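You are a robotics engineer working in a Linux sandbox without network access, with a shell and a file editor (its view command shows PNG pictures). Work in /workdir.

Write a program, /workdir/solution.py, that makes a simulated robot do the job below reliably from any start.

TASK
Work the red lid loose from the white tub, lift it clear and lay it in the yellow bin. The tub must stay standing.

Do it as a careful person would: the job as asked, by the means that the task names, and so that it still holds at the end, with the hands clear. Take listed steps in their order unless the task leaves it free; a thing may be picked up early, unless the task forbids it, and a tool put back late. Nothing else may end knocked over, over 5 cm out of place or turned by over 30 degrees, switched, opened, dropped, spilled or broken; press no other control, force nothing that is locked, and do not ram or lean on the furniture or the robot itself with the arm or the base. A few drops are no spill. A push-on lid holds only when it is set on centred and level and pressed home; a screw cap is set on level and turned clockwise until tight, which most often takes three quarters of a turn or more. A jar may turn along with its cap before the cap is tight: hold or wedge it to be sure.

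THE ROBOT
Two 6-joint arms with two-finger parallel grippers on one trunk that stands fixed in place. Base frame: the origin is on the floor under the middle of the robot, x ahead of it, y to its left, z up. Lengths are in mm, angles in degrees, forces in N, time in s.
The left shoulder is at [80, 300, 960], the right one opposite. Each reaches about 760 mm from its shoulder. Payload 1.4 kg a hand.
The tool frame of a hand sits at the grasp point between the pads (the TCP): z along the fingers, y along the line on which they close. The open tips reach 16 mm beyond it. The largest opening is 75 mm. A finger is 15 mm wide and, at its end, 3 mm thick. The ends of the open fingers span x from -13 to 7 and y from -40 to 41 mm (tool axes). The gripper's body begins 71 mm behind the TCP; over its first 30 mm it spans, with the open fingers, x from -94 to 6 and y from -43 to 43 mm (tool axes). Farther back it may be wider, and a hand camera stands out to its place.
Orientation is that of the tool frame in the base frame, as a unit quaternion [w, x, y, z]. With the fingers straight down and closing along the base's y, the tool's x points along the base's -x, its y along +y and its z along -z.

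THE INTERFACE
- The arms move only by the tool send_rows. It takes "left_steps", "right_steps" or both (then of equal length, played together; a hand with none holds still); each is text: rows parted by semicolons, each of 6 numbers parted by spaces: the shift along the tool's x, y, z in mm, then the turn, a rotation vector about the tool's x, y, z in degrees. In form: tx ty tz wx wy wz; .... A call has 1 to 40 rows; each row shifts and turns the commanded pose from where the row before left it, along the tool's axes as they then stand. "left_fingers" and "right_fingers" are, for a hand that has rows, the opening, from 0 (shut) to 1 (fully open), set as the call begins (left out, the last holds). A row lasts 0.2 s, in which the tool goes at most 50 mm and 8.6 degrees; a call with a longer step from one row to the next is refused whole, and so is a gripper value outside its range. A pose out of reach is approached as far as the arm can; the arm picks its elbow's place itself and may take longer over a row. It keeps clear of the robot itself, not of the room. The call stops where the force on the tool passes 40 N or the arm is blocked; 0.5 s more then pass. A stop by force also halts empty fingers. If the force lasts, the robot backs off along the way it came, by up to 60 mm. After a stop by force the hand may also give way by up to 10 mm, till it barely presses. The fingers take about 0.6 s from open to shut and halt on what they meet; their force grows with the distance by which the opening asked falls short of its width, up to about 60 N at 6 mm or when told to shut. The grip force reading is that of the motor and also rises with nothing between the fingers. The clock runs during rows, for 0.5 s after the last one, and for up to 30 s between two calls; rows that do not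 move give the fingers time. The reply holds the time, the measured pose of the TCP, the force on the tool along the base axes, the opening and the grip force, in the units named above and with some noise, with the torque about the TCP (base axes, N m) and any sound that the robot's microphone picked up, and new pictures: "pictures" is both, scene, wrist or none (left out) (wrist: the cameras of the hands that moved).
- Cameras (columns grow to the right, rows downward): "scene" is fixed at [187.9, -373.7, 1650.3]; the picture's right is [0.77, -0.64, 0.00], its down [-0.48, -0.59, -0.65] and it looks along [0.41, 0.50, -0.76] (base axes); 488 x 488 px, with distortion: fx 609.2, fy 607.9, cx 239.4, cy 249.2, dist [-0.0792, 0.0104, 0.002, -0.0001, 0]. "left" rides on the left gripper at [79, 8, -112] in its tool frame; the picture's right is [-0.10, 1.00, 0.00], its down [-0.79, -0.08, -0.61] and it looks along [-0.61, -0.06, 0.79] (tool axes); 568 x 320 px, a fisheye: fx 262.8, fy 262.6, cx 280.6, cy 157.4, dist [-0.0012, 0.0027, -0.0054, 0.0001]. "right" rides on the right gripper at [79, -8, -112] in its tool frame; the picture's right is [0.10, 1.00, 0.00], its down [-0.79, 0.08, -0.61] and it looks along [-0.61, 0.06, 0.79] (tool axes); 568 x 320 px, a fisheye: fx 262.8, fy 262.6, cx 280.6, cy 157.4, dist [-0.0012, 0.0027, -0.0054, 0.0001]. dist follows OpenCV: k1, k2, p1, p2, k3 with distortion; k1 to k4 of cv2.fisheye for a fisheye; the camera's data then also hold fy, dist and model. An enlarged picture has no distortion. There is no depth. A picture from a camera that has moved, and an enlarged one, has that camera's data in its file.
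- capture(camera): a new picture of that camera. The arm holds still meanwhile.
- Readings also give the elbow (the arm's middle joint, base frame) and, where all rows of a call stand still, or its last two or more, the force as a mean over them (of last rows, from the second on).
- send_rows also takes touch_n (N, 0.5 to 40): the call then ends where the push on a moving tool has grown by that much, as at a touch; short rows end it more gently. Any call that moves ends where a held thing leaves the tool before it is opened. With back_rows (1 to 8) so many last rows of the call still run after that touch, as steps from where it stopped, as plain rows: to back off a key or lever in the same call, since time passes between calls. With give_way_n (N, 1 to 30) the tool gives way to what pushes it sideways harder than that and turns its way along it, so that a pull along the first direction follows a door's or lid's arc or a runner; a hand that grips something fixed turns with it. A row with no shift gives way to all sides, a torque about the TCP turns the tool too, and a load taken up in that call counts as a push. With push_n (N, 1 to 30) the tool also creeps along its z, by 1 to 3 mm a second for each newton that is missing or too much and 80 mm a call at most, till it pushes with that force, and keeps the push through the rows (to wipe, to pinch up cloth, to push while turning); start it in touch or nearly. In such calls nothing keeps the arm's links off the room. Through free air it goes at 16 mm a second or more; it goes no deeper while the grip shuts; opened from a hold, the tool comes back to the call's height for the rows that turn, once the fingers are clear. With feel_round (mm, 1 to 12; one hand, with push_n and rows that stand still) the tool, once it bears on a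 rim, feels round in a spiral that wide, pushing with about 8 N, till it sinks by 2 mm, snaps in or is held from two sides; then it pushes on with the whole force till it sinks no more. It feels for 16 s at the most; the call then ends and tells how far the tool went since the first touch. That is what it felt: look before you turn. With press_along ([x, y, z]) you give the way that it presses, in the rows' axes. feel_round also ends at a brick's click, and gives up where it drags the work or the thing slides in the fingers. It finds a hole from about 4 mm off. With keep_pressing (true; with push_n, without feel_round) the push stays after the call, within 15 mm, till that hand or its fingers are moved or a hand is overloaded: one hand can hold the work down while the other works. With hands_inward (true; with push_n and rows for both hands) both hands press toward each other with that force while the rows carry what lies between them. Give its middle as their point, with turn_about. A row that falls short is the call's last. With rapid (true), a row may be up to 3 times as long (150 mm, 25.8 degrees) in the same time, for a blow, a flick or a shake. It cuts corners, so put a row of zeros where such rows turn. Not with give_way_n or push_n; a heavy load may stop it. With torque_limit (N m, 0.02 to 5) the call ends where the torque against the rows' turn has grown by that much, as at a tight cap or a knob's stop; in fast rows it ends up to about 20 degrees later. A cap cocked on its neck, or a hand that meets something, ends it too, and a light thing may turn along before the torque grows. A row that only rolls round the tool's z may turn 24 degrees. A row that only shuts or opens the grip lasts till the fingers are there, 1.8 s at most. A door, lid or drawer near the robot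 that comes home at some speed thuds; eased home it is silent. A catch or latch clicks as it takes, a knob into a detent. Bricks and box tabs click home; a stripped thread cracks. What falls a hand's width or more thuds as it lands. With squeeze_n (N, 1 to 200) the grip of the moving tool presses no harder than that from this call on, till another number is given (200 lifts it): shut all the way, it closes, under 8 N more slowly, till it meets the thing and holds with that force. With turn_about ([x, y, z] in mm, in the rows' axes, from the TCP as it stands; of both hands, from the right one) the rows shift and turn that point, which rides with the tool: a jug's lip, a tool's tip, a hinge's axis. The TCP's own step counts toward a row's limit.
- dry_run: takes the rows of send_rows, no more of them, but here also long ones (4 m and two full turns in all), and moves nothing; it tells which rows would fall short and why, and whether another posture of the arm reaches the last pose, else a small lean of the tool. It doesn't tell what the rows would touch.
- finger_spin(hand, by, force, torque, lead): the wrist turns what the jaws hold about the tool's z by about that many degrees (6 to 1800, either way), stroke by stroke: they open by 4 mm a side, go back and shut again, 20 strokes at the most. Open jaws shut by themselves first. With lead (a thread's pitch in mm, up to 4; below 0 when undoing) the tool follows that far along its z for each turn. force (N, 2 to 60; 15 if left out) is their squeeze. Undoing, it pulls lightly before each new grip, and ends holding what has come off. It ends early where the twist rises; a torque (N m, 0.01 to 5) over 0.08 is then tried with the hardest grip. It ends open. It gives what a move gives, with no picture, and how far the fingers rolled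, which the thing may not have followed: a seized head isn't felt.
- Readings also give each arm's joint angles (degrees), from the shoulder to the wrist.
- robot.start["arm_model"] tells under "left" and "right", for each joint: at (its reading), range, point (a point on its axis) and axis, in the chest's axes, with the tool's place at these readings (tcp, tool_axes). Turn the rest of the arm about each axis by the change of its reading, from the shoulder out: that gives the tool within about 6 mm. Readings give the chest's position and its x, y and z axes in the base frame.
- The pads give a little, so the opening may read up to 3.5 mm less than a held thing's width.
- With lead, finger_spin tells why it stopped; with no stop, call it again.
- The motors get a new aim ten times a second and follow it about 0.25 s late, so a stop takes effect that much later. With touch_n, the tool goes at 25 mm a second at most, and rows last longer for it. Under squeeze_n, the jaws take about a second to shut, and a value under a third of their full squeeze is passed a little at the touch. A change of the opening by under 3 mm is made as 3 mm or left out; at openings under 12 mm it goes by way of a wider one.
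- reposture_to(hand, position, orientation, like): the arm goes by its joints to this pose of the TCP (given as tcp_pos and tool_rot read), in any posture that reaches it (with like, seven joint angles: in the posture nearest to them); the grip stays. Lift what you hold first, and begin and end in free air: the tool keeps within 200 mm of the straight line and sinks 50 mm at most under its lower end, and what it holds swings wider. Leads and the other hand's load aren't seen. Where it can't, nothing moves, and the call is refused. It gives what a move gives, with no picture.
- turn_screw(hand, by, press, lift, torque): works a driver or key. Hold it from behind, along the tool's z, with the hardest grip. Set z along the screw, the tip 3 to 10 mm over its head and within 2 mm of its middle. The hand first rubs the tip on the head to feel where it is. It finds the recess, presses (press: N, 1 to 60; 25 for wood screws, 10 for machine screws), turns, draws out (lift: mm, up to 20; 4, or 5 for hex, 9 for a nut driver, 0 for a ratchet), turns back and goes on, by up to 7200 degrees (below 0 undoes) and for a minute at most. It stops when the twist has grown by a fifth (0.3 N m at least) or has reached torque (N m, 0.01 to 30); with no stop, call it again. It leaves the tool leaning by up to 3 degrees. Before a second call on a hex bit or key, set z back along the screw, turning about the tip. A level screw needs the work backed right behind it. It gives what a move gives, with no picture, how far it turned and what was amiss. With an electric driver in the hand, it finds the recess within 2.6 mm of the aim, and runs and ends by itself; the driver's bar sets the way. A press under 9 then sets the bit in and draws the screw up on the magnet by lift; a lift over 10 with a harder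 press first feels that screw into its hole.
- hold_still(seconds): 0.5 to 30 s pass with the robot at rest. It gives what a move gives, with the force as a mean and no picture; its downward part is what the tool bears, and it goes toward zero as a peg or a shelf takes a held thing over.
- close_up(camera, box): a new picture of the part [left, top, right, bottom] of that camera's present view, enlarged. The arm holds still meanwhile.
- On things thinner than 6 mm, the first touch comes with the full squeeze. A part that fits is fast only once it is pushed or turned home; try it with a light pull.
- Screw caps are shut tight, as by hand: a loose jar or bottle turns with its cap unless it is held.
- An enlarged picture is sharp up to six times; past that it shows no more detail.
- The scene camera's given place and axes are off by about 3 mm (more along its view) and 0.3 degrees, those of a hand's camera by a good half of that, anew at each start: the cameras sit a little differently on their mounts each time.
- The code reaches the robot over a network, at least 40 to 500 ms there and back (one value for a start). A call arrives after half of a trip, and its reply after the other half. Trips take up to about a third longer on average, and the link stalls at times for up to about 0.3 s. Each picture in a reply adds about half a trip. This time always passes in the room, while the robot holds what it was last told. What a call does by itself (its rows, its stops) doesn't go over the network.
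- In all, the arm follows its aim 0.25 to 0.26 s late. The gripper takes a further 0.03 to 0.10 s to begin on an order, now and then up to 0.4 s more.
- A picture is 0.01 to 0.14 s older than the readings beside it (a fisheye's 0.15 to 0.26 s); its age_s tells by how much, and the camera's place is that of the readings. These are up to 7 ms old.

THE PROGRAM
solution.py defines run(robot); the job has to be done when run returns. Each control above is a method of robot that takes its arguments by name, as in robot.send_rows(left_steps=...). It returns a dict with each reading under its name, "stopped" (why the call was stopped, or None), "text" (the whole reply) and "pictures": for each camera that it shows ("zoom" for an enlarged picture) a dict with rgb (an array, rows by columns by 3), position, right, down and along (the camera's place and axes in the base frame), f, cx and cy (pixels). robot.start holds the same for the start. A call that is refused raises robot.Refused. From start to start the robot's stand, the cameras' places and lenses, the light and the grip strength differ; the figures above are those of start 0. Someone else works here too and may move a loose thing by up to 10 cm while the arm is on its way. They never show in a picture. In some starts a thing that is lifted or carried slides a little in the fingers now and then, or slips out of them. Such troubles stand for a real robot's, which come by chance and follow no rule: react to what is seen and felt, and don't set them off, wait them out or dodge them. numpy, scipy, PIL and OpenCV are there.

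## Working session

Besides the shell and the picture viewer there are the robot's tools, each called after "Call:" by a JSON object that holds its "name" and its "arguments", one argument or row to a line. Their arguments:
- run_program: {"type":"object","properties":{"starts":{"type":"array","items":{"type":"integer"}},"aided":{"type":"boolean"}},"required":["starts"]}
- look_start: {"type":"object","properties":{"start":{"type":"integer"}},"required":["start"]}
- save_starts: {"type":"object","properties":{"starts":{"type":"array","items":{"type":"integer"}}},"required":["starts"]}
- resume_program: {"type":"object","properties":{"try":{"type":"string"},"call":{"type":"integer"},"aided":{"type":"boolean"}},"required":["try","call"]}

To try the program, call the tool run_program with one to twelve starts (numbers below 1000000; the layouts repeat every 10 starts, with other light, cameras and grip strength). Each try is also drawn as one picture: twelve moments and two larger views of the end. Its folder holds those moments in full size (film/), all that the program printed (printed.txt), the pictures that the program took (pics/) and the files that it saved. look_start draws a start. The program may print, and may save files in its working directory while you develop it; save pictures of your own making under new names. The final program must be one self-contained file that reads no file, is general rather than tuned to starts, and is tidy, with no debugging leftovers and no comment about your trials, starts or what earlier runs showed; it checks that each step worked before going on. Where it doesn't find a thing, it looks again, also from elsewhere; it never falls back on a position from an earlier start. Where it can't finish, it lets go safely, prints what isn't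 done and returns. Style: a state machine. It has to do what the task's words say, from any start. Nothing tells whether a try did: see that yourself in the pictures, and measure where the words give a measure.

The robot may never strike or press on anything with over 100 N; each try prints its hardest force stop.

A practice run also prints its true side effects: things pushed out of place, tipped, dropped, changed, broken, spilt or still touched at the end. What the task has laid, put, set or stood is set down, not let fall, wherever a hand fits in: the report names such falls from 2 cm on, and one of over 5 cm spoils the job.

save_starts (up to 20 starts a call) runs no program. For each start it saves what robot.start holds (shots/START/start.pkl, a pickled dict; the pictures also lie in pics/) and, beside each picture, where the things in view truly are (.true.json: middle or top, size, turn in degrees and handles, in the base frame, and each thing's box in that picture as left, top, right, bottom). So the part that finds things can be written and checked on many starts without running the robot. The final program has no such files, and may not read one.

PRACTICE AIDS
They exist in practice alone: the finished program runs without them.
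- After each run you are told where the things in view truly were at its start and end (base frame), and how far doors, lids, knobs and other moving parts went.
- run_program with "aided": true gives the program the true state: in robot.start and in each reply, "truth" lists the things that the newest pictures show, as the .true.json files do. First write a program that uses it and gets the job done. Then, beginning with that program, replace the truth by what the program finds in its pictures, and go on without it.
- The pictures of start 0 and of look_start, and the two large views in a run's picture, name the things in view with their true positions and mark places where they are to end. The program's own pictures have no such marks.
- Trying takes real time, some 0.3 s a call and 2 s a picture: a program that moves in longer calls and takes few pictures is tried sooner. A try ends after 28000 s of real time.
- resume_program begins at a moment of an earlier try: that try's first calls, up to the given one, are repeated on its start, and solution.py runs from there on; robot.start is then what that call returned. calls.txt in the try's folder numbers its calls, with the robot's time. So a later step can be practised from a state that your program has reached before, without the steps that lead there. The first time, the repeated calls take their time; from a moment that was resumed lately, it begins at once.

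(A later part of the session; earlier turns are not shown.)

```bash
cd /workdir; ls; cat src/p4_plan.py src/p5_job.py
```

```text
__pycache__
dev
pics
runs
shots
solution.py
src
src_v1
src_v2
src_v3
src_v4
src_v5
src_v6
start0
view

# ---------------------------------------------------------------- planning

PINCH_OPENING, WIDE_OPENING = 32.0, 50.0
OVERHANG = 30.0                      # by which the loose lid is drawn aside
RESTING_RISE = 8.0                   # of a lid that lies level on the tub's rim above a seated one
DEEP_HOLD = np.array([-28.0, 0.0, 58.0])     # the lid's middle in the hand's axes, for carrying
PRY_DEPTH = 15.5                     # of the prying tips below the lid's middle
PRY_SLANT = 38.0                     # between the prying fingers and the wall's normal
PRY_ROLL = -101.0                    # just past upright, so that the lower finger alone bears on the wall
PRY_OPENING = 28.0
PRY_FORCES = (12.5, 14.0, 16.0)      # with which the fingertip is pressed on the wall, go by go
BRACING_SHARE = 0.8                  # friction in the bracing arm takes up the rest


def hand_balls(arm):
    """Balls (x, y, z, radius in tool axes) that stand for the fingers' roots, hand, wrist and camera."""
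    balls = [(x, y, z, 12) for x in (-82, -57, -31, -6) for y in (-31, 31) for z in (-81, -93)]
    balls += [(x, y, z, 10) for y in (-22, 22) for x, z in ((-3, -35), (-25, -35), (-3, -58), (-45, -58))]
    balls += [(-44, 0, z, 36) for z in (-125, -165, -205, -245)]
    balls += [(x, 8 * arm.side, -112, r) for x, r in ((20, 8), (45, 8), (79, 16))]
    return np.array(balls, float)


def clearance(arm, pose, bin_pose):
    """The least gap between the hand and the table or the bin, which is taken as a solid block."""
    balls = hand_balls(arm)
    local = (pose.p + balls[:, :3] @ pose.R.T - bin_pose.p) @ bin_pose.R
    outside = np.abs(local[:, :2]) - (np.array([BIN_LENGTH, BIN_WIDTH]) / 2 - 20)
    beside = np.linalg.norm(np.maximum(outside, 0), axis=1) - 20
    above = local[:, 2] - BIN_HEIGHT
    gaps = np.where((beside > 0) & (above > 0), np.hypot(beside, above), np.maximum(beside, above))
    return float(np.min(np.minimum(gaps, local[:, 2]) - balls[:, 3]))


def postures(arm, poses):
    """The joint angles for these poses, one after the other; None if one is out of reach."""
    heading, pitch, roll = hand_angles(poses[0].R)
    joints = np.array([0, 60, 80, pitch - 60, 90 + arm.side * heading, -arm.side * roll], float)
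    visited = []
    for pose in poses:
        joints, reached = arm.inverse(arm.aim(pose), joints)
        if not reached:
            return None
        visited.append(joints)
    return np.array(visited)


class Approach(namedtuple("Approach", "heading pitch roll inward depth")):
    """How a hand meets the tub: its angles, the bearing from its tips to the tub's axis,
    and the depth of its tips below the lid's middle."""

    @property
    def axes(self):
        return hand_axes(self.heading, self.pitch, self.roll)

    @property
    def corner(self):
        """The corner of the fingertips that comes first to the tub's wall, in tool axes."""
        return np.array([6.0 if self.axes[:, 0] @ bearing(self.inward) > 0 else -4.0, 0.0, 16.0])

    def at(self, lid, gap, rise=0.0):
        """The hand's pose with its tips this far from the tub's wall."""
        tips = lid - bearing(self.inward) * (TUB_TOP_RADIUS - 1.2 + gap) + UP * (rise - self.depth)
        return Pose(tips - self.axes @ self.corner, self.axes)

    def lookout(self, lid):
        """A pose from which the hand's camera sees the whole lid from a little above."""
        axes = hand_axes(self.heading, 4, 90 * np.sign(self.roll))
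        return Pose(lid - bearing(self.heading) * 122 + axes[:, 0] * 20 + UP * 42, axes)

    def strain(self, arm, lid, bin_pose):
        """How ill the approach suits this arm and place; infinite where it won't do."""
        poses = [self.lookout(lid), self.at(lid, 20), self.at(lid, -5)]
        gap = min(clearance(arm, pose, bin_pose) for pose in poses)
        joints = postures(arm, poses) if gap >= 4 else None
        if joints is None:
            return np.inf
        bend = joints[:, ELBOW].min()
        push = bearing(self.inward) * PRY_FORCES[0] * BRACING_SHARE
        joints = np.vstack([joints, joints[-1] + arm.flex(joints[-1], push)])
        room = np.min(np.minimum(joints - arm.low, arm.high - joints))
        if room < 2 or bend < 30:
            return np.inf
        return 0.3 * max(0, 10 - room) ** 2 + 0.05 * max(0, 22 - gap) ** 2 + 0.02 * max(0, 70 - bend) ** 2


def pinch_choices():
    """Level approaches for the hand that takes the rim, each with a cost."""
    for heading, slant in itertools.product(range(10, 61, 5), range(15, 41, 5)):
        yield Approach(heading, 0, -90, heading + slant, 0.0), 0.02 * (slant - 20) ** 2


def pry_choices():
    """Level approaches for the prying hand, each with a cost."""
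    for heading in range(-85, -34, 5):
        yield Approach(heading, 0, PRY_ROLL, heading - PRY_SLANT, PRY_DEPTH), 0.0


def workable(arm, choices, lid, bin_pose):
    rated = [(approach, cost + approach.strain(arm, lid, bin_pose)) for approach, cost in choices]
    return [(approach, cost) for approach, cost in rated if cost < np.inf]


def best_pair(pinches, pries):
    """The cheapest pinch and pry that face each other across the tub, or None."""
    best, least = None, np.inf
    for (pinch, a), (pry, b) in itertools.product(pinches, pries):
        askew = abs(pry.inward + 180 - pinch.inward)
        cost = a + b + 0.06 * askew ** 2
        if askew <= 60 and cost < least:
            best, least = (pinch, pry), cost
    return best


# ----------------------------------------------------------------- the job

LAY_PITCH = 36.0                     # of the fingers, as the lid's far edge lands
LAY_REACH = 95.0                     # from the bin's middle to where that edge lands
# Stages of letting the near edge down: the fingers' pitch and opening, the lid's tilt,
# and how far the lower finger still reaches under it.
LETTING_DOWN = ((42, 19, 32, 19), (48, 30, 26, 18), (54, 39, 19, 16), (59, 45, 12, 12), (63, 48, 5, 2))
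MOST_TROUBLES = 10
# Hand positions (x, distance to the side, z) and pitches from which to look over the table.
VIEWPOINTS = ((330, 180, 1040, 60), (400, 300, 970, 90), (400, 380, 1040, 60), (420, 170, 1150, 20))
# Places (x, y) and headings in which the right hand holds the lid out of the scene camera's way.
SIDELINES = ((430, -60, 45), (420, -300, 0), (560, 40, 50))


def shade(view, area):
    """The colours of an area, without their brightness."""
    colours = view.rgb[area]
    return colours / (colours.sum(axis=1, keepdims=True) + 1)


def lies_in(bin_pose, lid):
    x, y, z = (lid - bin_pose.p) @ bin_pose.R
    return abs(x) < BIN_LENGTH / 2 - 55 and abs(y) < BIN_WIDTH / 2 - 55 and z < BIN_HEIGHT / 2


def levelled(lid, hand, reach):
    """The middle of a level lid that passes through this one, this far from its middle on the hand's side."""
    toward = reach * unit((hand.p - lid.p) * [1, 1, 0])
    return lid.p + lid.R @ toward - toward


class Job:
    """The states of the job; each one returns the next, or None when there is no more to do."""

    def __init__(self, robot):
        self.rig = Rig(robot)
        self.left, self.right = self.rig.arms
        self.table = None            # its height
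        self.lid = self.bin = None   # their poses, as surveyed
        self.offsets = {}            # of each arm's own reckoning from the survey's
        self.pinch = self.pry = None
        self.ways_out = {}           # the poses by which each hand gets back to free air
        self.foot = None             # the place and colour of the tub's foot, as the left camera sees it
        self.held = None             # the lid's pose in the right hand's axes
        # By the right arm's reckoning:
        self.seat_height = None      # of the seated lid's middle
        self.set_aside = None        # the middle of the loose lid on the tub
        self.lifted_from = None      # the hand's pose before the lift
        self.pries = 0
        self.troubles = 0
        self.undone = "the lid is not in the bin"

    # -- looking

    def park(self, viewpoint):
        x, y, z, pitch = viewpoint
        self.rig.move({arm: Pose(np.array([x, arm.side * y, z], float),
                                 hand_axes(-arm.side * min(30, 90 - pitch), pitch, 0)) for arm in self.rig.arms})

    def sight_lid(self, arm):
        """Finds the lid with a hand's camera.  A seated lid is level, which tells how that hand truly leans."""
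        fit = find_lid(self.rig.hand_view(arm), 4)
        if fit is None:
            raise Trouble(f"the {arm.name} camera does not see the lid")
        hand = arm.pose
        if self.rig.popped:
            return levelled(fit, hand, LID_RADIUS / 2)
        arm.skew = hand.R.T @ fit.R @ arm.reading.R
        return hand.p + fit.R.T @ (fit.p - hand.p)

    def follow_lid(self, arm, expected, spread):
        axes, tilt_spread, reach = (self.lid.R, 3, LID_RADIUS / 2) if self.rig.popped else (np.eye(3), 0.7, LID_RADIUS)
        fit = track_lid(self.rig.hand_view(arm), Pose(expected, axes), spread, tilt_spread)
        if fit is None or norm(fit.p - expected) > 10 + 2 * spread:
            raise Trouble("the lid is not where it was")
        return levelled(fit, arm.pose, reach)

    def foot_colours(self, lid):
        """The colours that the left camera sees at the foot of a tub that stands under this place."""
        view = self.rig.hand_view(self.left)
        toward = view.position - lid
        facing = np.degrees(np.arctan2(toward[1], toward[0]))
        points = [lid + bearing(facing + angle) * TUB_FOOT_RADIUS + UP * (height - LID_HEIGHT)
                  for angle in (-25, 0, 25) for height in (10, 24)]
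        return shade(view, view.area_of(np.array(points)))

    def note_foot(self, lid):
        self.foot = lid, np.median(self.foot_colours(lid), axis=0)

    def tub_stands(self):
        place, colour = self.foot
        return np.mean(np.linalg.norm(self.foot_colours(place) - colour, axis=1) < 0.04) > 0.5

    def touch_wall(self, lid):
        """Inches the right hand on until the tub is seen to go along with it; gives the lid's new place.

        Where a loose lid juts out so far that the fingers have a deep hold first, that will do.
        """
        arm, inward = self.right, bearing(self.pinch.inward)
        first = lid
        for _ in range(7):
            gap = (self.pinch.at(lid, 0).p - arm.pose.p) @ inward
            self.rig.creep(arm, self.pinch.at(lid, gap - 5), tolerance=[3, 3, 1.8], corrections=3)
            lid = self.follow_lid(arm, lid + inward * 2, 5)
            if (lid - first) @ inward > 6 or self.rig.popped and norm(lid - arm.pose.p) < norm(DEEP_HOLD):
                return lid
        raise Trouble("the fingers do not meet the tub")

    def has_lid(self):
        return self.held is not None and 6 < self.right.width < 13.5

    def check_hold(self, view):
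        """Makes sure that the lid is in the fingers, and notes how it sits there now."""
        if not self.has_lid():
            raise Trouble("the lid is not in the fingers")
        hand = self.right.pose
        fit = find_held_lid(view, hand, self.held.p * [1, 0, 1])
        if fit:
            self.held = within(hand, fit)

    def low_point(self, axes):
        """The held lid's lowest point, from the TCP of a hand with these axes."""
        lid = carried(Pose(0, axes), self.held)
        edges = lid.p + LID_EDGES @ lid.R.T
        return edges[np.argmin(edges[:, 2])]

    # -- states

    def survey(self):
        for viewpoint in VIEWPOINTS:
            self.park(viewpoint)
            for arm in (None,) + self.rig.arms * (viewpoint == VIEWPOINTS[-1]):
                view = self.rig.hand_view(arm) if arm else self.rig.scene_view()
                self.lid = find_lid(view, 4 if arm or self.rig.popped else 1)
                if self.lid is None:
                    continue
                self.table = self.table or self.lid.p[2] - LID_HEIGHT
                self.bin = find_bin(view, self.table)
                if self.bin is None:
                    continue
                if lies_in(self.bin, self.lid.p):
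                    self.undone = None
                    return None
                if self.lid.p[2] < self.table + LID_HEIGHT - 30:
                    raise Trouble("the lid has fallen")
                return self.stage
        raise Trouble("the lid or the bin is not to be seen")

    def plan(self):
        def options(arm, choices):
            offset = self.offsets.get(arm, 0)
            return workable(arm, choices, self.lid.p + offset, shifted(self.bin, offset))

        pair = best_pair(options(self.right, pinch_choices()), options(self.left, pry_choices()))
        if pair is None:
            raise Trouble("the hands cannot get at the tub from both sides")
        self.pinch, self.pry = pair
        return {arm: approach.lookout(self.lid.p + self.offsets.get(arm, 0))
                for arm, approach in ((self.right, self.pinch), (self.left, self.pry))}

    def stage(self):
        rig = self.rig
        self.offsets = {}
        lookouts = self.plan()
        above = {arm: Pose(pose.p + [-30, arm.side * 20, 50], hand_axes(*hand_angles(pose.R) * [0.7, 7, 0.9]))
                 for arm, pose in lookouts.items()}
        rig.move(above, widths={self.right: PINCH_OPENING, self.left: 0})
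        self.ways_out = {arm: [pose] for arm, pose in above.items()}
        rig.move(lookouts, step=20, wait=1)
        view = rig.scene_view()
        if has_moved(view, view.red, LID_SHAPE, self.lid) or has_moved(view, view.yellow, BIN_SHAPE, self.bin):
            raise Trouble("the tub or the bin has been moved")
        self.offsets = {arm: self.sight_lid(arm) - self.lid.p for arm in rig.arms}
        if max(map(norm, self.offsets.values())) > 55:
            raise Trouble("the tub has been moved")
        rig.move(self.plan(), step=15, wait=1)
        return self.take_rim

    def take_rim(self):
        rig, arm = self.rig, self.right
        lid = self.sight_lid(arm)
        if norm(lid - self.lid.p - self.offsets[arm]) > 20:
            raise Trouble("the tub has been moved")
        self.ways_out[arm][:-1] = [self.pinch.lookout(lid)]
        rig.creep(arm, self.pinch.at(lid, 20), stride=30, tolerance=3)
        lid = self.follow_lid(arm, lid, 5)
        self.ways_out[arm].insert(0, self.pinch.at(lid, 20))
        rig.creep(arm, self.pinch.at(lid, 5), tolerance=[3, 3, 1.8])
        home = self.follow_lid(arm, lid, 5)
        lid = self.touch_wall(home)
        rig.grip(arm, 0, wait=5, squeeze_n=200)
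        self.held = within(arm.pose, Pose(lid, np.eye(3)))
        self.check_hold(rig.hand_view(arm))
        if rig.popped:
            self.note_foot(self.sight_lid(self.left))
            return self.lift if norm(self.held.p) < norm(DEEP_HOLD) + 6 else self.draw_aside
        rig.creep(arm, shifted(arm.pose, (home - lid) * [1, 1, 0] - UP), tolerance=[4, 4, 1.5], corrections=2)
        self.ways_out[arm][0] = self.pinch.at(home, 20)
        self.seat_height = carried(arm.pose, self.held).p[2]
        return self.pry_loose

    def pry_loose(self):
        """Braces the tub between the hands and opens the left one in one brisk stroke, as a slow one just slides."""
        rig, left, right = self.rig, self.left, self.right
        pry, force = self.pry, PRY_FORCES[min(self.pries, len(PRY_FORCES) - 1)]
        lid = self.sight_lid(left)
        self.note_foot(lid)
        lookout = pry.lookout(lid)
        self.ways_out[left][:-1] = [lookout]
        rig.creep(left, path(lookout, pry.at(lid, 22), 2)[0], stride=30, tolerance=5)
        lid = self.follow_lid(left, lid, 6)
        rig.creep(left, pry.at(lid, 22), stride=25, tolerance=3)
        lid = self.follow_lid(left, lid, 3)
        self.ways_out[left].insert(0, pry.at(lid, 22))
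        rig.creep(left, pry.at(lid, 0), tolerance=[4, 4, 1.8])
        rests = {arm: (arm.joints, arm.reading) for arm in rig.arms}
        across = bearing(pry.inward + 180 + np.clip((self.pinch.inward - pry.inward - 180) / 2, -15, 15))
        for push in (4, BRACING_SHARE * force):
            rig.brace(rests, {left: push * (0.12 * UP - across), right: push * (across - 0.15 * UP)})
        rig.brace(rests, {left: force * (0.12 * UP - across)})
        rig.grip(left, PRY_OPENING, wait=2)
        rig.send({left: rests[left][1], right: shifted(rests[right][1], UP * 6 * rig.popped)}, step=15, swing=5)
        rig.move({left: self.ways_out[left].pop(0)}, step=8)
        rig.move({left: self.ways_out[left].pop(0)}, step=15, wait=1, widths={left: 0})
        self.pries += 1
        if not rig.popped:
            raise Trouble("the lid has not come loose")
        return self.draw_aside

    def draw_aside(self):
        """Sets the loose lid down so that it juts out over the tub, where the fingers can take more of it."""
        rig, arm = self.rig, self.right
        axes = self.pinch.axes
        for _ in range(4):
            self.check_hold(rig.hand_view(arm))
            over_rim = arm.pose.p[2] + self.low_point(arm.pose.R)[2] - (self.seat_height + TUB_HEIGHT - LID_HEIGHT)
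            if over_rim > 4:
                break
            rig.creep(arm, Pose(arm.pose.p + UP * min(22, 9 - over_rim), axes), stride=11, tolerance=2.5)
        else:
            raise Trouble("the lid does not come clear of the tub")
        aside = Pose(arm.pose.p - axes[:, 2] * OVERHANG, axes)
        rig.creep(arm, aside, stride=18, tolerance=2.5)
        aside.p[2] = self.seat_height + RESTING_RISE
        rig.creep(arm, aside, stride=11, tolerance=2, corrections=1)
        self.set_aside = arm.pose.p + axes @ self.held.p
        self.held = None
        self.ways_out[arm][0] = shifted(aside, -axes[:, 2] * 20)
        for width in (20, 32, WIDE_OPENING):
            rig.grip(arm, width, wait=1)
        return self.take_hold

    def take_hold(self):
        rig, arm = self.rig, self.right
        axes = self.pinch.axes
        fit = track_lid(rig.hand_view(arm), Pose(self.set_aside - UP * 3, turn(8 * axes[:, 0])), 6, 5)
        if fit is None:
            raise Trouble("the lid is not where it was")
        goal = fit.p - axes @ DEEP_HOLD
        goal[2] = self.seat_height + RESTING_RISE
        rig.creep(arm, Pose(goal, axes), stride=10, tolerance=2)
        for width in (32, 20, 0):
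            rig.grip(arm, width, wait=1 if width else 4)
        self.held = within(arm.pose, Pose(np.r_[fit.p[:2], arm.pose.p[2]], np.eye(3)))
        self.check_hold(rig.hand_view(arm))
        return self.lift

    def lift(self):
        rig, arm = self.rig, self.right
        self.lifted_from = arm.pose
        rig.creep(arm, shifted(arm.pose, UP * 55), stride=28, tolerance=8)
        self.check_hold(rig.hand_view(arm))
        if not self.tub_stands():
            self.put_back()
            raise Trouble("the tub is not seen to stay behind")
        return self.carry

    def laying(self, bin_pose, height, pitch=LAY_PITCH):
        """The hand's pose in which the held lid's lowest point is this high over the bin's floor."""
        along = bin_pose.R[:, 0]
        axes = hand_axes(np.degrees(np.arctan2(along[1], along[0])), pitch, -90)
        lid = carried(Pose(0, axes), self.held)
        ahead = np.max((lid.p + LID_EDGES @ lid.R.T - lid.p) @ along)
        p = bin_pose.p + along * (LAY_REACH - ahead) - lid.p
        p[2] = bin_pose.p[2] + BIN_FLOOR + height - self.low_point(axes)[2]
        return Pose(p, axes)

    def carry(self):
        rig, arm = self.rig, self.right
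        bin_pose = shifted(self.bin, self.offsets[arm])
        rig.move({arm: self.laying(bin_pose, 150, 0)}, step=20, swing=4)
        self.ways_out[arm] = []
        rig.move({arm: self.laying(bin_pose, 105)}, step=20, swing=4, wait=1)
        return self.lay

    def lay(self):
        """Sets the lid's far edge on the bin's floor, and lets the near edge down on the lower finger."""
        rig, arm = self.rig, self.right
        view = rig.hand_view(arm)
        self.check_hold(view)
        seen = find_bin(view, self.bin.p[2] + self.offsets[arm][2], 1.0)
        if seen is None:
            raise Trouble("the bin is not under the hand")
        bin_pose = Pose(seen.p, turn([0, 0, turn_vector(seen.R)[2]]))
        self.bin = shifted(bin_pose, -self.offsets[arm])
        if norm(self.laying(bin_pose, 105).p - arm.pose.p) > 30:
            rig.move({arm: self.laying(bin_pose, 105)}, step=15, swing=4, wait=1)
        self.ways_out[arm] = [self.laying(bin_pose, 105)]
        rig.creep(arm, self.laying(bin_pose, 35), stride=25, tolerance=3)
        self.check_hold(rig.hand_view(arm))
        pose = self.laying(bin_pose, 1)
        rig.creep(arm, pose, stride=12, tolerance=2.5, corrections=1)
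        along, heading = bin_pose.R[:, 0], hand_angles(pose.R)[0]
        beside = self.held.p[0]
        chord = LID_RADIUS + np.sqrt(max(0, LID_RADIUS ** 2 - max(0, abs(beside) - 6) ** 2))
        far_edge = bin_pose.p + along * LAY_REACH + UP * BIN_FLOOR - pose.R[:, 0] * beside
        self.held = self.lifted_from = None
        for pitch, width, tilt, overlap in LETTING_DOWN:
            axes = hand_axes(heading, pitch, -90)
            near_edge = far_edge + chord * (UP * np.sin(np.radians(tilt)) - along * np.cos(np.radians(tilt)))
            stage = Pose(near_edge - axes @ [0, width / 2, 16 - overlap], axes)
            if arm.reaches(stage):
                pose = stage
            rig.send({arm: arm.aim_ahead(pose)}, step=4, swing=1.8, widths={arm: width})
        rig.creep(arm, shifted(pose, -along * 6), tolerance=4, corrections=0)
        rig.move({arm: shifted(pose, -along * 6 - pose.R[:, 2] * 25)}, step=6)
        rig.move({arm: shifted(pose, UP * 90 - pose.R[:, 2] * 50)}, step=20, wait=1)
        self.ways_out[arm] = []
        return self.inspect

    def inspect(self):
        lid = find_lid(self.rig.hand_view(self.right), 3)
        if lid is None or not lies_in(self.bin, lid.p - self.offsets[self.right]):
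            raise Trouble("the lid is not seen to lie in the bin")
        self.undone = None if self.tub_stands() else "the tub does not stand where it stood"
        self.clear_hands()
        return None

    # -- ways out of trouble

    def raise_lid(self):
        rig, arm = self.rig, self.right
        height = max(arm.pose.p[2], self.lifted_from.p[2] + 55)
        rig.move({arm: Pose(np.r_[arm.pose.p[:2], height], arm.pose.R)}, step=12)
        rig.move({arm: Pose(np.r_[arm.pose.p[:2], height], self.lifted_from.R)}, step=12, swing=4)
        self.ways_out[arm] = []
        rig.regain(arm)

    def seek_bin(self):
        """With the lid in the hand, looks for the bin while the arm stands aside in one place after another."""
        rig, arm = self.rig, self.right
        self.raise_lid()
        for x, y, heading in SIDELINES:
            rig.move({arm: Pose(np.array([x, y, self.lifted_from.p[2] + 70]), hand_axes(heading, 0, -90))}, step=20)
            seen = find_bin(rig.scene_view(), self.table)
            if seen:
                self.bin = seen
                return self.carry
        raise Trouble("the bin is not to be seen")

    def put_back(self):
        """Sets the lifted lid down on the tub again."""
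        rig, arm = self.rig, self.right
        self.raise_lid()
        place = self.lifted_from
        rig.move({arm: shifted(place, UP * 55)}, step=20, swing=4)
        rig.creep(arm, place, stride=14, tolerance=2.5, corrections=2)
        self.lifted_from = None
        self.ways_out[arm] = [shifted(place, rise * UP - place.R[:, 2] * 50) for rise in (0, 60)]
        return self.recover

    def clear_hands(self):
        rig = self.rig
        rig.send({arm: arm.reading for arm in rig.arms}, step=15, swing=5, wait=2)
        if self.right.width < PINCH_OPENING - 4:
            rig.grip(self.right, PINCH_OPENING)
        self.held = self.lifted_from = None
        for arm in rig.arms:
            way = self.ways_out.get(arm, [])
            while way:
                rig.move({arm: way.pop(0)}, step=12)
            rig.regain(arm)

    def recover(self):
        going_on = self.troubles < MOST_TROUBLES
        if self.lifted_from and self.has_lid():
            return self.seek_bin if going_on else self.put_back
        self.clear_hands()
        return self.survey if going_on else None


def run(robot):
    job = Job(robot)
    state = job.survey
    while state:
        try:
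            state = state()
        except (Trouble, robot.Refused) as trouble:
            job.troubles += 1
            print("Trouble:", trouble)
            state = job.recover if job.troubles < MOST_TROUBLES + 3 else None
    print(f"Not done: {job.undone}." if job.undone else "Done.")
```

```bash
cd /workdir; cat src/p1_geo.py src/p3_arm.py
```

```text
"""Pries the red lid off the white tub and lays it in the yellow bin.

One hand pinches the lid's rim.  The other presses its lower fingertip against
the far side of the tub and opens, so that its upper finger levers the rim up.
Lengths are in mm, angles in degrees, forces in N.
"""
import itertools
from collections import namedtuple

import cv2
import numpy as np
from scipy.optimize import least_squares
from scipy.spatial.transform import Rotation

LID_RADIUS, LID_THICKNESS = 71.0, 10.3
TUB_TOP_RADIUS, TUB_FOOT_RADIUS, TUB_HEIGHT = 64.5, 57.0, 100.0
LID_HEIGHT = 97.5                    # of the seated lid's middle above the table
BIN_LENGTH, BIN_WIDTH, BIN_HEIGHT, BIN_FLOOR = 250.0, 190.0, 80.0, 3.5
FULL_OPENING = 75.0
UP = np.array([0.0, 0.0, 1.0])


# ---------------------------------------------------------------- geometry

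Pose = namedtuple("Pose", "p R")


def norm(v):
    return float(np.linalg.norm(v))


def unit(v):
    return v / np.linalg.norm(v, axis=-1, keepdims=True)


def bearing(angle):
    """The level unit vector at this angle from the base's x axis."""
    return np.array([np.cos(np.radians(angle)), np.sin(np.radians(angle)), 0.0])


def turn(vector):
    """The rotation matrix of a rotation vector in degrees."""
    return Rotation.from_rotvec(vector, degrees=True).as_matrix()


def turn_vector(matrix):
    return Rotation.from_matrix(matrix).as_rotvec(degrees=True)


def hand_axes(heading, pitch, roll):
    """Tool axes for fingers that point along a heading, pitched downward."""
    z = bearing(heading) * np.cos(np.radians(pitch)) - UP * np.sin(np.radians(pitch))
    y = bearing(heading + 90)
    return np.column_stack([np.cross(y, z), y, z]) @ turn([0, 0, roll])


def hand_angles(axes):
    """Heading, pitch and roll of these tool axes."""
    z = axes[:, 2]
    pitch = np.degrees(np.arcsin(np.clip(-z[2], -1, 1)))
    heading = np.degrees(np.arctan2(z[1], z[0])) if pitch < 85 else 0.0
    rest = hand_axes(heading, pitch, 0).T @ axes
    return np.array([heading, pitch, np.degrees(np.arctan2(rest[1, 0], rest[0, 0]))])


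def within(frame, pose):
    """The pose in the frame's own axes."""
    return Pose((pose.p - frame.p) @ frame.R, frame.R.T @ pose.R)


def carried(frame, pose):
    """The reverse of within."""
    return Pose(frame.p + frame.R @ pose.p, frame.R @ pose.R)


def shifted(pose, by):
    return Pose(pose.p + by, pose.R)


def ring(radius, height, count=72):
    angles = np.linspace(0, 2 * np.pi, count, endpoint=False)
    return np.column_stack([radius * np.cos(angles), radius * np.sin(angles), np.full(count, height)])


def rounded_ring(length, width, radius, height):
    points = ring(radius, height, 32) @ turn([0, 0, 5.625]).T
    points[:, :2] += np.sign(points[:, :2]) * (np.array([length, width]) / 2 - radius)
    return points


# ------------------------------------------------------------------ motion

JOINTS = [0, 1, 3, 4, 5, 6]          # the third entry of the readings is no joint
ELBOW = 2                            # among these; it reads 0 when straight
STIFFNESS = np.array([80.0, 80.0, 80.0, 10.0, 10.0, 10.0])    # N m per radian
MOST_LAG = np.array([9.0, 9.0, 9.0, 11.0, 11.0, 11.0])        # of a pushing joint behind its command
# The least by which its command must lead a joint to turn it forward, or back, against friction.
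LEAD_FORWARD = np.array([0.15, 0.65, 0.3, 0.3, 0.15, 0.2])
LEAD_BACK = np.array([-0.25, -0.8, -0.5, -0.7, -0.3, -0.25])


class Trouble(Exception):
    """A step did not work out; the hands let go and the job is taken up afresh."""


def path(start, end, count):
    """Poses along a straight line, with heading, pitch and roll changing evenly."""
    first, last = hand_angles(start.R), hand_angles(end.R)
    shares = np.arange(1, count) / count
    return [Pose(start.p + s * (end.p - start.p), hand_axes(*(first + s * (last - first))))
            for s in shares] + [end]


def rows_text(poses):
    rows = [np.r_[a.R.T @ (b.p - a.p), turn_vector(a.R.T @ b.R)] for a, b in zip(poses, poses[1:])]
    return "; ".join(" ".join(f"{value:.3f}" for value in row) for row in rows)


class Arm:
    """One arm: its kinematics, its readings and the pose it was last told."""

    def __init__(self, name, start):
        model = start["arm_model"][name]
        chest, chest_axes = np.array(start["chest position"]), np.array(start["chest axes"])
        self.name = name
        self.side = 1 if name == "left" else -1
        self.zero = np.array(model["at"])[JOINTS]
        self.low, self.high = np.array(model["range"])[JOINTS].T
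        self.pivots = chest + np.array(model["point"])[JOINTS] @ chest_axes
        self.axles = unit(np.array(model["axis"])[JOINTS] @ chest_axes)
        self.tool = Pose(chest + np.array(model["tcp"]) @ chest_axes,
                         Rotation.from_matrix((np.array(model["tool_axes"]) @ chest_axes).T).as_matrix())
        self.skew = np.eye(3)        # the axes that are read, in the hand's true axes
        self.read(start)
        self.command = self.reading
        self.adrift = False          # whether a stop has left the command unknown

    def read(self, reply):
        if self.name + "_tcp_pos" in reply:
            w, x, y, z = reply[self.name + "_tool_rot"]
            self.reading = Pose(np.array(reply[self.name + "_tcp_pos"], float),
                                Rotation.from_quat([x, y, z, w]).as_matrix())
            self.joints = np.array(reply[self.name + "_joint angles"], float)[JOINTS]
            self.width = reply[self.name + "_width"]

    @property
    def pose(self):
        return Pose(self.reading.p, self.reading.R @ self.skew.T)

    def forward(self, joints):
        """The tool's pose and its Jacobian (m and radians) at these joint angles."""
        R, shift, axles, pivots = np.eye(3), np.zeros(3), [], []
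        for axle, pivot, angle in zip(self.axles, self.pivots, np.radians(joints - self.zero)):
            axles.append(R @ axle)
            pivots.append(R @ pivot + shift)
            R = R @ cv2.Rodrigues(axle * angle)[0]
            shift = pivots[-1] - R @ pivot
        p = R @ self.tool.p + shift
        return Pose(p, R @ self.tool.R), np.hstack([np.cross(axles, p - np.array(pivots)) / 1000, axles]).T

    def inverse(self, pose, joints):
        """The joint angles that come nearest to the pose from the given ones, and whether they reach it."""
        low, high = self.low + 1, self.high - 1
        for _ in range(30):
            at, jacobian = self.forward(joints)
            error = np.r_[(pose.p - at.p) / 1000, 0.1 * np.radians(turn_vector(pose.R @ at.R.T))]
            if norm(error) < 1e-4:
                return joints, True
            jacobian[3:] *= 0.1
            step = np.linalg.lstsq(jacobian, error, rcond=1e-3)[0]
            jacobian[:, ((joints <= low) & (step < 0)) | ((joints >= high) & (step > 0))] = 0
            step = np.degrees(np.linalg.solve(jacobian.T @ jacobian + 2e-5 * np.eye(6), jacobian.T @ error))
            joints = np.clip(joints + step * min(1, 20 / max(np.abs(step).max(), 1)), low, high)
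        return joints, False

    def reaches(self, pose):
        """Whether the arm gets to this true pose from where it is, with its elbow still bent."""
        joints, reached = self.inverse(self.aim(pose), self.joints)
        return reached and joints[ELBOW] > 20

    def within_reach(self, poses):
        """The poses, with each one that is out of reach replaced by the nearest that is not."""
        joints, reachable = self.joints, []
        for pose in poses:
            joints, reached = self.inverse(pose, joints)
            reachable.append(pose if reached else self.forward(joints)[0])
        return reachable

    def flex(self, joints, force):
        """By how much the command must lead the soft joints to push with this force at the fingertips."""
        at, jacobian = self.forward(joints)
        wrench = np.r_[force, np.cross(at.R[:, 2] * 0.016, force)]
        return np.degrees(jacobian.T @ wrench / STIFFNESS)

    def aim(self, pose):
        """The command for a true pose."""
        return Pose(pose.p, pose.R @ self.skew)

    def aim_ahead(self, pose):
        """The same, led by as much as each joint is going to trail its command."""
        jacobian = self.forward(self.joints)[1]

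        def turns_to(goal):
            gap = np.r_[(goal.p - self.reading.p) / 1000, np.radians(turn_vector(goal.R @ self.reading.R.T))]
            return np.degrees(np.linalg.lstsq(jacobian, gap, rcond=5e-3)[0])

        goal = self.aim(pose)
        lead, way = np.clip(turns_to(self.command), -3, 3), turns_to(goal)
        needed = np.where(way > 0, np.maximum(lead, LEAD_FORWARD), np.minimum(lead, LEAD_BACK))
        ahead = jacobian @ np.radians(lead + (needed - lead) * np.minimum(1, np.abs(way) / 0.12))
        return Pose(goal.p + 1000 * ahead[:3], turn(np.degrees(ahead[3:])) @ goal.R)


class Rig:
    """The robot's calls, in terms of poses."""

    def __init__(self, robot):
        self.robot = robot
        self.left, self.right = Arm("left", robot.start), Arm("right", robot.start)
        self.arms = (self.left, self.right)
        self.popped = False          # whether the lid was heard to come loose

    def note(self, reply):
        for arm in self.arms:
            arm.read(reply)
        self.popped |= any(line.startswith("heard") and "pop" in line for line in reply["text"].splitlines())
        return reply

    def send(self, commands, step=30.0, swing=6.0, wait=0, widths=None, **options):
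        """Runs the arms to these commands, by at most step mm and swing degrees a row."""
        count = 1
        for arm, goal in commands.items():
            angles = norm(hand_angles(goal.R) - hand_angles(arm.command.R))
            count = max(count, int(np.ceil(max(norm(goal.p - arm.command.p) / step, angles / swing))))
        poses = {arm: arm.within_reach(path(arm.command, goal, count)) for arm, goal in commands.items()}
        poses = {arm: line + line[-1:] * wait for arm, line in poses.items()}
        options.update({arm.name + "_fingers": width / FULL_OPENING for arm, width in (widths or {}).items()})
        for first in range(0, count + wait, 40):
            for arm in commands:
                part = poses[arm][first:first + 40]
                options[arm.name + "_steps"] = rows_text([arm.command] + part)
                arm.command = part[-1]
            reply = self.note(self.robot.send_rows(**options))
            if reply["stopped"] or "out of reach" in reply["text"]:
                for arm in self.arms:
                    arm.command, arm.adrift = arm.reading, True
                raise Trouble(f"a move ended early ({reply['stopped'] or 'out of reach'})")

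    def move(self, poses, **options):
        self.send({arm: arm.aim(pose) for arm, pose in poses.items()}, **options)

    def creep(self, arm, pose, stride=6.0, tolerance=1.2, corrections=5):
        """Goes to the pose in short moves, each making up for the lag of the one before."""
        start = arm.pose
        for waypoint in path(start, pose, max(1, int(np.ceil(norm(pose.p - start.p) / stride)))):
            self.send({arm: arm.aim_ahead(waypoint)}, step=max(4.0, stride / 2), swing=3)
        for _ in range(corrections):
            if norm((pose.p - arm.pose.p) / tolerance) < 1:
                break
            self.send({arm: arm.aim_ahead(pose)}, step=4, swing=3)

    def regain(self, arm):
        """Makes the command known again after a stop; the hand must be in free air."""
        if arm.adrift:
            goal, joints = arm.reading, np.insert(arm.joints, 2, 0)
            self.note(self.robot.reposture_to(hand=arm.name, position=goal.p.tolist(), like=joints.tolist(),
                                              orientation=np.roll(Rotation.from_matrix(goal.R).as_quat(), 1).tolist()))
            arm.command, arm.adrift = goal, False

    def grip(self, arm, width, wait=3, **options):
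        self.send({arm: arm.command}, widths={arm: width}, wait=wait, **options)

    def brace(self, rests, forces):
        """Makes each arm push with its force from its rest (joint angles and pose).

        The forces are scaled down where a joint would trail its command by more than it may.
        """
        flexes = {arm: arm.flex(rests[arm][0], force) for arm, force in forces.items()}
        excess = max(1, *(np.max(np.abs(flex) / MOST_LAG) for flex in flexes.values()))
        commands = {}
        for arm, flex in flexes.items():
            joints, rest = rests[arm]
            slack, taut = arm.forward(joints)[0], arm.forward(joints + flex / excess)[0]
            commands[arm] = Pose(rest.p + taut.p - slack.p, taut.R @ slack.R.T @ rest.R)
        self.send(commands, step=5, swing=1.8, wait=1)

    def hand_view(self, arm):
        view = View(self.note(self.robot.capture(camera=arm.name))["pictures"][arm.name])
        view.turn_about(arm.reading.p, arm.pose.R @ arm.reading.R.T)
        return view

    def scene_view(self):
        return View(self.note(self.robot.capture(camera="scene"))["pictures"]["scene"])
```

```bash
cd /workdir; cat src/p2_see.py; cat dev/build.sh; cat dev/goes2.py; cat dev/q.py
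```

```text
# ------------------------------------------------------------------ vision

# A thing's coloured area takes in the hull of its core and stays within that of its whole.
Shape = namedtuple("Shape", "core whole")
Fit = namedtuple("Fit", "p R cost misfit seen")

LID_EDGES = np.vstack([ring(LID_RADIUS, -LID_THICKNESS / 2), ring(LID_RADIUS, LID_THICKNESS / 2)])
BIN_RIM = np.vstack([rounded_ring(BIN_LENGTH, BIN_WIDTH, 21, BIN_HEIGHT - drop) for drop in (0, 3)])
LID_IN_HAND = turn([90, 0, 0])       # the axes of a pinched lid in those of the hand
LID_SHAPE = Shape(LID_EDGES, LID_EDGES)
BIN_SHAPE = Shape(BIN_RIM, np.vstack([BIN_RIM, rounded_ring(BIN_LENGTH - 20, BIN_WIDTH - 20, 14, 0)]))


def despeckle(mask):
    return cv2.morphologyEx(mask.astype(np.uint8), cv2.MORPH_OPEN, np.ones((3, 3), np.uint8))


def vivid_parts(mask, strength):
    """The mask without its paler pieces, which are reflections."""
    count, labels, stats, _ = cv2.connectedComponentsWithStats(despeckle(mask))
    levels = np.array([np.percentile(strength[labels == k], 85) if k and stats[k, cv2.CC_STAT_AREA] >= 40 else 0
                       for k in range(count)])
    return (levels > max(0.45, 0.8 * levels.max()))[labels]


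class View:
    """A picture with its camera model and its red and yellow areas."""

    def __init__(self, picture):
        self.position = np.array(picture["position"], float)
        axes = np.array([picture["right"], picture["down"], picture["along"]], float)
        self.axes = Rotation.from_matrix(axes).as_matrix()
        self.f = float(picture["f"])
        self.matrix = np.array([[self.f, 0, picture["cx"]],
                                [0, picture.get("fy", self.f), picture["cy"]], [0, 0, 1]])
        self.fisheye = picture.get("model") == "fisheye"
        self.dist = np.array(picture.get("dist", np.zeros(5)), float)
        self.rgb = cv2.GaussianBlur(np.asarray(picture["rgb"], np.float32), (0, 0), 0.7)
        self.height, self.width = self.rgb.shape[:2]
        r, g, b = np.moveaxis(self.rgb, 2, 0)
        low = np.minimum(r, g)
        excess = r - np.maximum(g, b)
        self.red = vivid_parts((excess > 0.33 * r + 4) & (g - b < 0.25 * (r - b)) & (r > 28), excess / (r + 8))
        self.yellow = (low - b > 0.5 * low + 4) & (g - b > 0.45 * (r - b)) & (r > 0.95 * g) & (r > 35)

    def turn_about(self, point, rotation):
        self.position = point + rotation @ (self.position - point)
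        self.axes = self.axes @ rotation.T

    def rays(self, pixels):
        pixels = np.asarray(pixels, float).reshape(-1, 1, 2)
        flat = (cv2.fisheye if self.fisheye else cv2).undistortPoints(pixels, self.matrix, self.dist)
        return unit(np.column_stack([flat.reshape(-1, 2), np.ones(len(pixels))])) @ self.axes

    def pixels(self, points):
        local = (np.reshape(points, (-1, 3)) - self.position) @ self.axes.T
        local[:, 2] = np.maximum(local[:, 2], 1e-3)
        project = (cv2.fisheye if self.fisheye else cv2).projectPoints
        return project(local[None], np.zeros(3), np.zeros(3), self.matrix, self.dist)[0].reshape(-1, 2)

    def shows(self, pixels, margin=3):
        inside = np.all((pixels >= margin) & (pixels < [self.width - margin, self.height - margin]), axis=1)
        if self.fisheye:
            inside &= np.linalg.norm(pixels - self.matrix[:2, 2], axis=1) < self.width / 2 - 12
        return inside

    def area_of(self, points):
        """The mask of the picture that the hull of these points takes up."""
        mask = np.zeros((self.height, self.width), np.uint8)
        corners = np.clip(self.pixels(points), -1e4, 1e4).round().astype(np.int32)
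        cv2.fillConvexPoly(mask, cv2.convexHull(corners), 1)
        return mask > 0


def patches(mask, least=60):
    """The separate things in a colour mask, largest first; close pieces count as one."""
    count, labels, stats, _ = cv2.connectedComponentsWithStats(despeckle(mask))
    areas = np.r_[0, stats[1:, cv2.CC_STAT_AREA]]
    clean = ((areas >= max(least, 0.03 * areas.max()))[labels]).astype(np.uint8)
    reach = 2 * int(0.15 * np.sqrt(areas.max())) + 1
    count, labels = cv2.connectedComponents(cv2.dilate(clean, np.ones((reach, reach), np.uint8)))
    found = [(labels == k) & (clean > 0) for k in range(1, count)]
    return sorted(found, key=np.count_nonzero, reverse=True)[:3]


def hull_distances(points, corners):
    """How far the points lie outside the convex hull of the corners (below 0: inside)."""
    hull = corners[cv2.convexHull(corners.astype(np.float32), returnPoints=False)[:, 0]]
    sides = np.roll(hull, -1, axis=0) - hull
    normals = unit(np.column_stack([sides[:, 1], -sides[:, 0]]))
    return np.max(points @ normals.T - np.sum(hull * normals, axis=1), axis=1)


def hull_area(points):
    return max(1.0, cv2.contourArea(cv2.convexHull(points.astype(np.float32))))


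class Outline:
    """The outer edge of a patch, in a plane that faces the camera."""

    def __init__(self, view, patch):
        self.view = view
        contours, _ = cv2.findContours(patch.astype(np.uint8), cv2.RETR_EXTERNAL, cv2.CHAIN_APPROX_NONE)
        pixels = np.vstack(contours).reshape(-1, 2)
        rays = view.rays(pixels)
        self.middle = unit(rays.mean(axis=0))
        across = unit(np.cross(view.axes[1], self.middle))
        self.basis = np.array([across, np.cross(self.middle, across), self.middle])
        edge = self.flatten(rays)
        self.area = hull_area(edge)
        self.span = float(np.max(np.linalg.norm(edge - edge.mean(axis=0), axis=1))) / view.f
        edge = edge[(hull_distances(edge, edge) > -2.5) & view.shows(pixels)]
        self.edge = edge[::max(1, len(edge) // 150)]

    def flatten(self, directions):
        local = directions @ self.basis.T
        return self.view.f * local[:, :2] / np.maximum(local[:, 2:], 0.2 * np.linalg.norm(local, axis=1)[:, None])

    def image_of(self, points, pose):
        return self.flatten(pose.p + points @ pose.R.T - self.view.position)

    def errors(self, shape, pose, blur):
        """By how many pixels each edge point lies outside the whole or inside the core."""
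        whole, core = (hull_distances(self.edge, self.image_of(points, pose)) + 0.5 - 0.3 * blur
                       for points in (shape.whole, shape.core))
        return np.maximum(whole, 0) + np.minimum(core, 0)

    def fit(self, shape, guess, shift_spread, turn_spread):
        """The pose near the guess in which the shape has this outline.

        Parts of the outline may belong to something in front, so edge points
        inside the shape count for less than those outside it.
        """
        spread = np.r_[shift_spread, turn_spread].astype(float)
        weight = np.sqrt(40 / len(self.edge))

        def placed(x):
            return Pose(guess.p + x[:3] * spread[:3], turn(x[3:6] * spread[3:]) @ guess.R)

        def residuals(x, scale):
            e = self.errors(shape, placed(x), x[6]) / scale
            cost = np.where(e < 0, np.log1p(e ** 2), 2 * (np.sqrt(1 + e ** 2) - 1))
            return np.r_[weight * np.sign(e) * np.sqrt(cost), x]

        x = np.zeros(7)
        for scale in (4.0, 1.0):
            result = least_squares(residuals, x, args=(scale,), xtol=1e-4, ftol=1e-4, max_nfev=40)
            x = result.x
        pose = placed(x)
        return Fit(*pose, result.cost, float(np.percentile(np.abs(self.errors(shape, pose, x[6])), 35)),
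                   self.area / hull_area(self.image_of(shape.whole, pose)))


def best_fit(view, candidates, shape, guesses_for, least_seen):
    """The best believable fit of the shape to one of the patches; None if there is none, or two alike."""
    fits = []
    for patch in filter(np.any, candidates):
        outline = Outline(view, patch)
        if len(outline.edge) >= 25:
            fits += [outline.fit(shape, *guess) for guess in guesses_for(outline)]
    fits = sorted((fit for fit in fits if fit.misfit < 1.0 and least_seen < fit.seen < 1.3), key=lambda fit: fit.cost)
    if not fits or any(norm(fit.p - fits[0].p) > 20 and fit.cost < 1.3 * fits[0].cost + 2 for fit in fits):
        return None
    return fits[0]


def find_lid(view, tilt_spread=1.0):
    """The lid, wherever it is in the picture."""
    def guesses(outline):
        middle = view.position + outline.middle * LID_RADIUS / outline.span
        return [(Pose(middle, np.eye(3)), [80] * 3, [tilt_spread, tilt_spread, 0])]
    return best_fit(view, patches(view.red), LID_SHAPE, guesses, 0.55)


def track_lid(view, expected, shift_spread, tilt_spread):
    """The lid, near where it is expected."""
    guess = (expected, [shift_spread] * 3, [tilt_spread, tilt_spread, 0])
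    around = view.area_of(expected.p + LID_EDGES * [1.4, 1.4, 6] @ expected.R.T)
    return best_fit(view, [view.red & around], LID_SHAPE, lambda outline: [guess], 0.12)


def find_held_lid(view, hand, middle):
    """The lid in a hand's fingers, where its middle would be here if it did not droop."""
    level = Pose(hand.p, hand.R @ LID_IN_HAND)
    outward = middle @ LID_IN_HAND
    axis = level.R @ unit(np.cross(UP, outward))
    edges = LID_EDGES + outward
    guesses = [(Pose(hand.p, turn(droop * axis) @ level.R), [4] * 3, [4, 4, 0]) for droop in (0, 7, 14, 21)]
    around = view.area_of(hand.p + (LID_EDGES * [1.4, 1.4, 15] + outward) @ level.R.T)
    fit = best_fit(view, [view.red & around], Shape(edges, edges), lambda outline: guesses, 0.12)
    return fit and fit._replace(p=fit.p + fit.R @ outward)


def find_bin(view, table, tilt_spread=0.0):
    """The bin, standing on a table of this height, with its length pointing away from the robot."""
    def guesses(outline):
        middle = view.position + outline.middle * (table + 50 - view.position[2]) / min(outline.middle[2], -0.1)
        spreads = [100, 100, 2], [tilt_spread, tilt_spread, 60]
        return [(Pose(middle - UP * 50, turn([0, 0, yaw])), *spreads) for yaw in (0, 45, -45, 90)]
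    fit = best_fit(view, patches(view.yellow), BIN_SHAPE, guesses, 0.35)
    return fit._replace(R=fit.R @ turn([0, 0, 180])) if fit and fit.R[0, 0] < 0 else fit


def has_moved(view, mask, shape, pose):
    """Whether a thing's colour now shows beside the place where it was."""
    points = pose.p + shape.whole @ pose.R.T
    place = cv2.dilate(view.area_of(points).astype(np.uint8), np.ones((5, 5), np.uint8)) > 0
    around = view.area_of(points[:, None] + ring(110, 0, 8))
    return np.count_nonzero(despeckle(mask & around & ~place)) > 0.04 * np.count_nonzero(place)
#!/bin/bash
cd /workdir
if [ "$1" = final ]; then cat src/p[1-9]*.py > solution.py; else cat src/p[1-9]*.py dev/tail.py "$@" > solution.py; fi
python3 -m py_compile solution.py && wc -l solution.py
import sys,re,glob,numpy as np
exec(open('/workdir/src/p1_geo.py').read())
np.set_printoptions(precision=1,suppress=True)
def vec(s): return np.array(s.split(),float)
rows=[]
for run in sys.argv[1:]:
  for d in sorted(glob.glob(f'/workdir/runs/{run}*')):
    L=open(d+'/log.txt').read().split('\n'); last={}; lid=None; rot=None; heldrot=None
    for i,l in enumerate(L):
        m=re.search(r'track_lid \[([^]]*)\] t\S+ rot\[([^]]*)\]',l)
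        if m: lid=vec(m[1]); rot=vec(m[2])
        m=re.search(r'find_held_lid \[([^]]*)\]',l)
        if m: rl=vec(m[1])
        m=re.search(r'PLAN \[([^]]*)\] \[([^]]*)\]',l)
        if m: plan=(vec(m[1]),vec(m[2]))
        m=re.match(r'\[(\d+)\] \d+s (\S+) (l|r) p\[([^]]*)\] a\[([^]]*)\] e\[([^]]*)\] F\[([^]]*)\] w(\S+) g(\S+)',l)
        if m:
            n,who,arm,p,a,e,F,w,g=m.groups(); p,a,e,F=map(vec,(p,a,e,F))
            if who=='creep<pry_loose': rest=p
            if who=='grip<pry_loose':
                pop=any('heard: pop' in x for x in L[i:i+6]); p0,a0,F0=last['l']; pr,ar,Fr=last['r']
                tips=p0+hand_axes(*a0)@[0,0,16]; v=lid-tips; sl=a0[0]-np.degrees(np.arctan2(v[1],v[0]))
                rows.append((pop,f"{d.split('start')[-1]:>6} {'POP' if pop else 'no '} depth {lid[2]-p0[2]:.1f}>{lid[2]-p[2]:.1f} slant {sl:.0f} r {norm(v[:2]):.1f} a{a0}>{a[1:]} F{F0} in{norm((p0-rest)[:2]):.1f} | R dz {pr[2]-rl[2]:.1f} a{ar} F{Fr} opp {plan[1][3]+180-plan[0][3]:.0f}"))
            last[arm]=(p,a,F)
for p,s in sorted(rows,key=lambda r:r[0]): print(re.sub(r'  +',' ',s).replace('[ ','['))
QUIET=()
_run2=run
def run(robot):
    import contextlib
    with open('log.txt','w') as f, contextlib.redirect_stdout(f): _run2(robot)
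    print('; '.join(l[9:].strip() for l in open('log.txt') if l.startswith('Trouble')),'| pries',JOB.pries,'|',JOB.undone)
```

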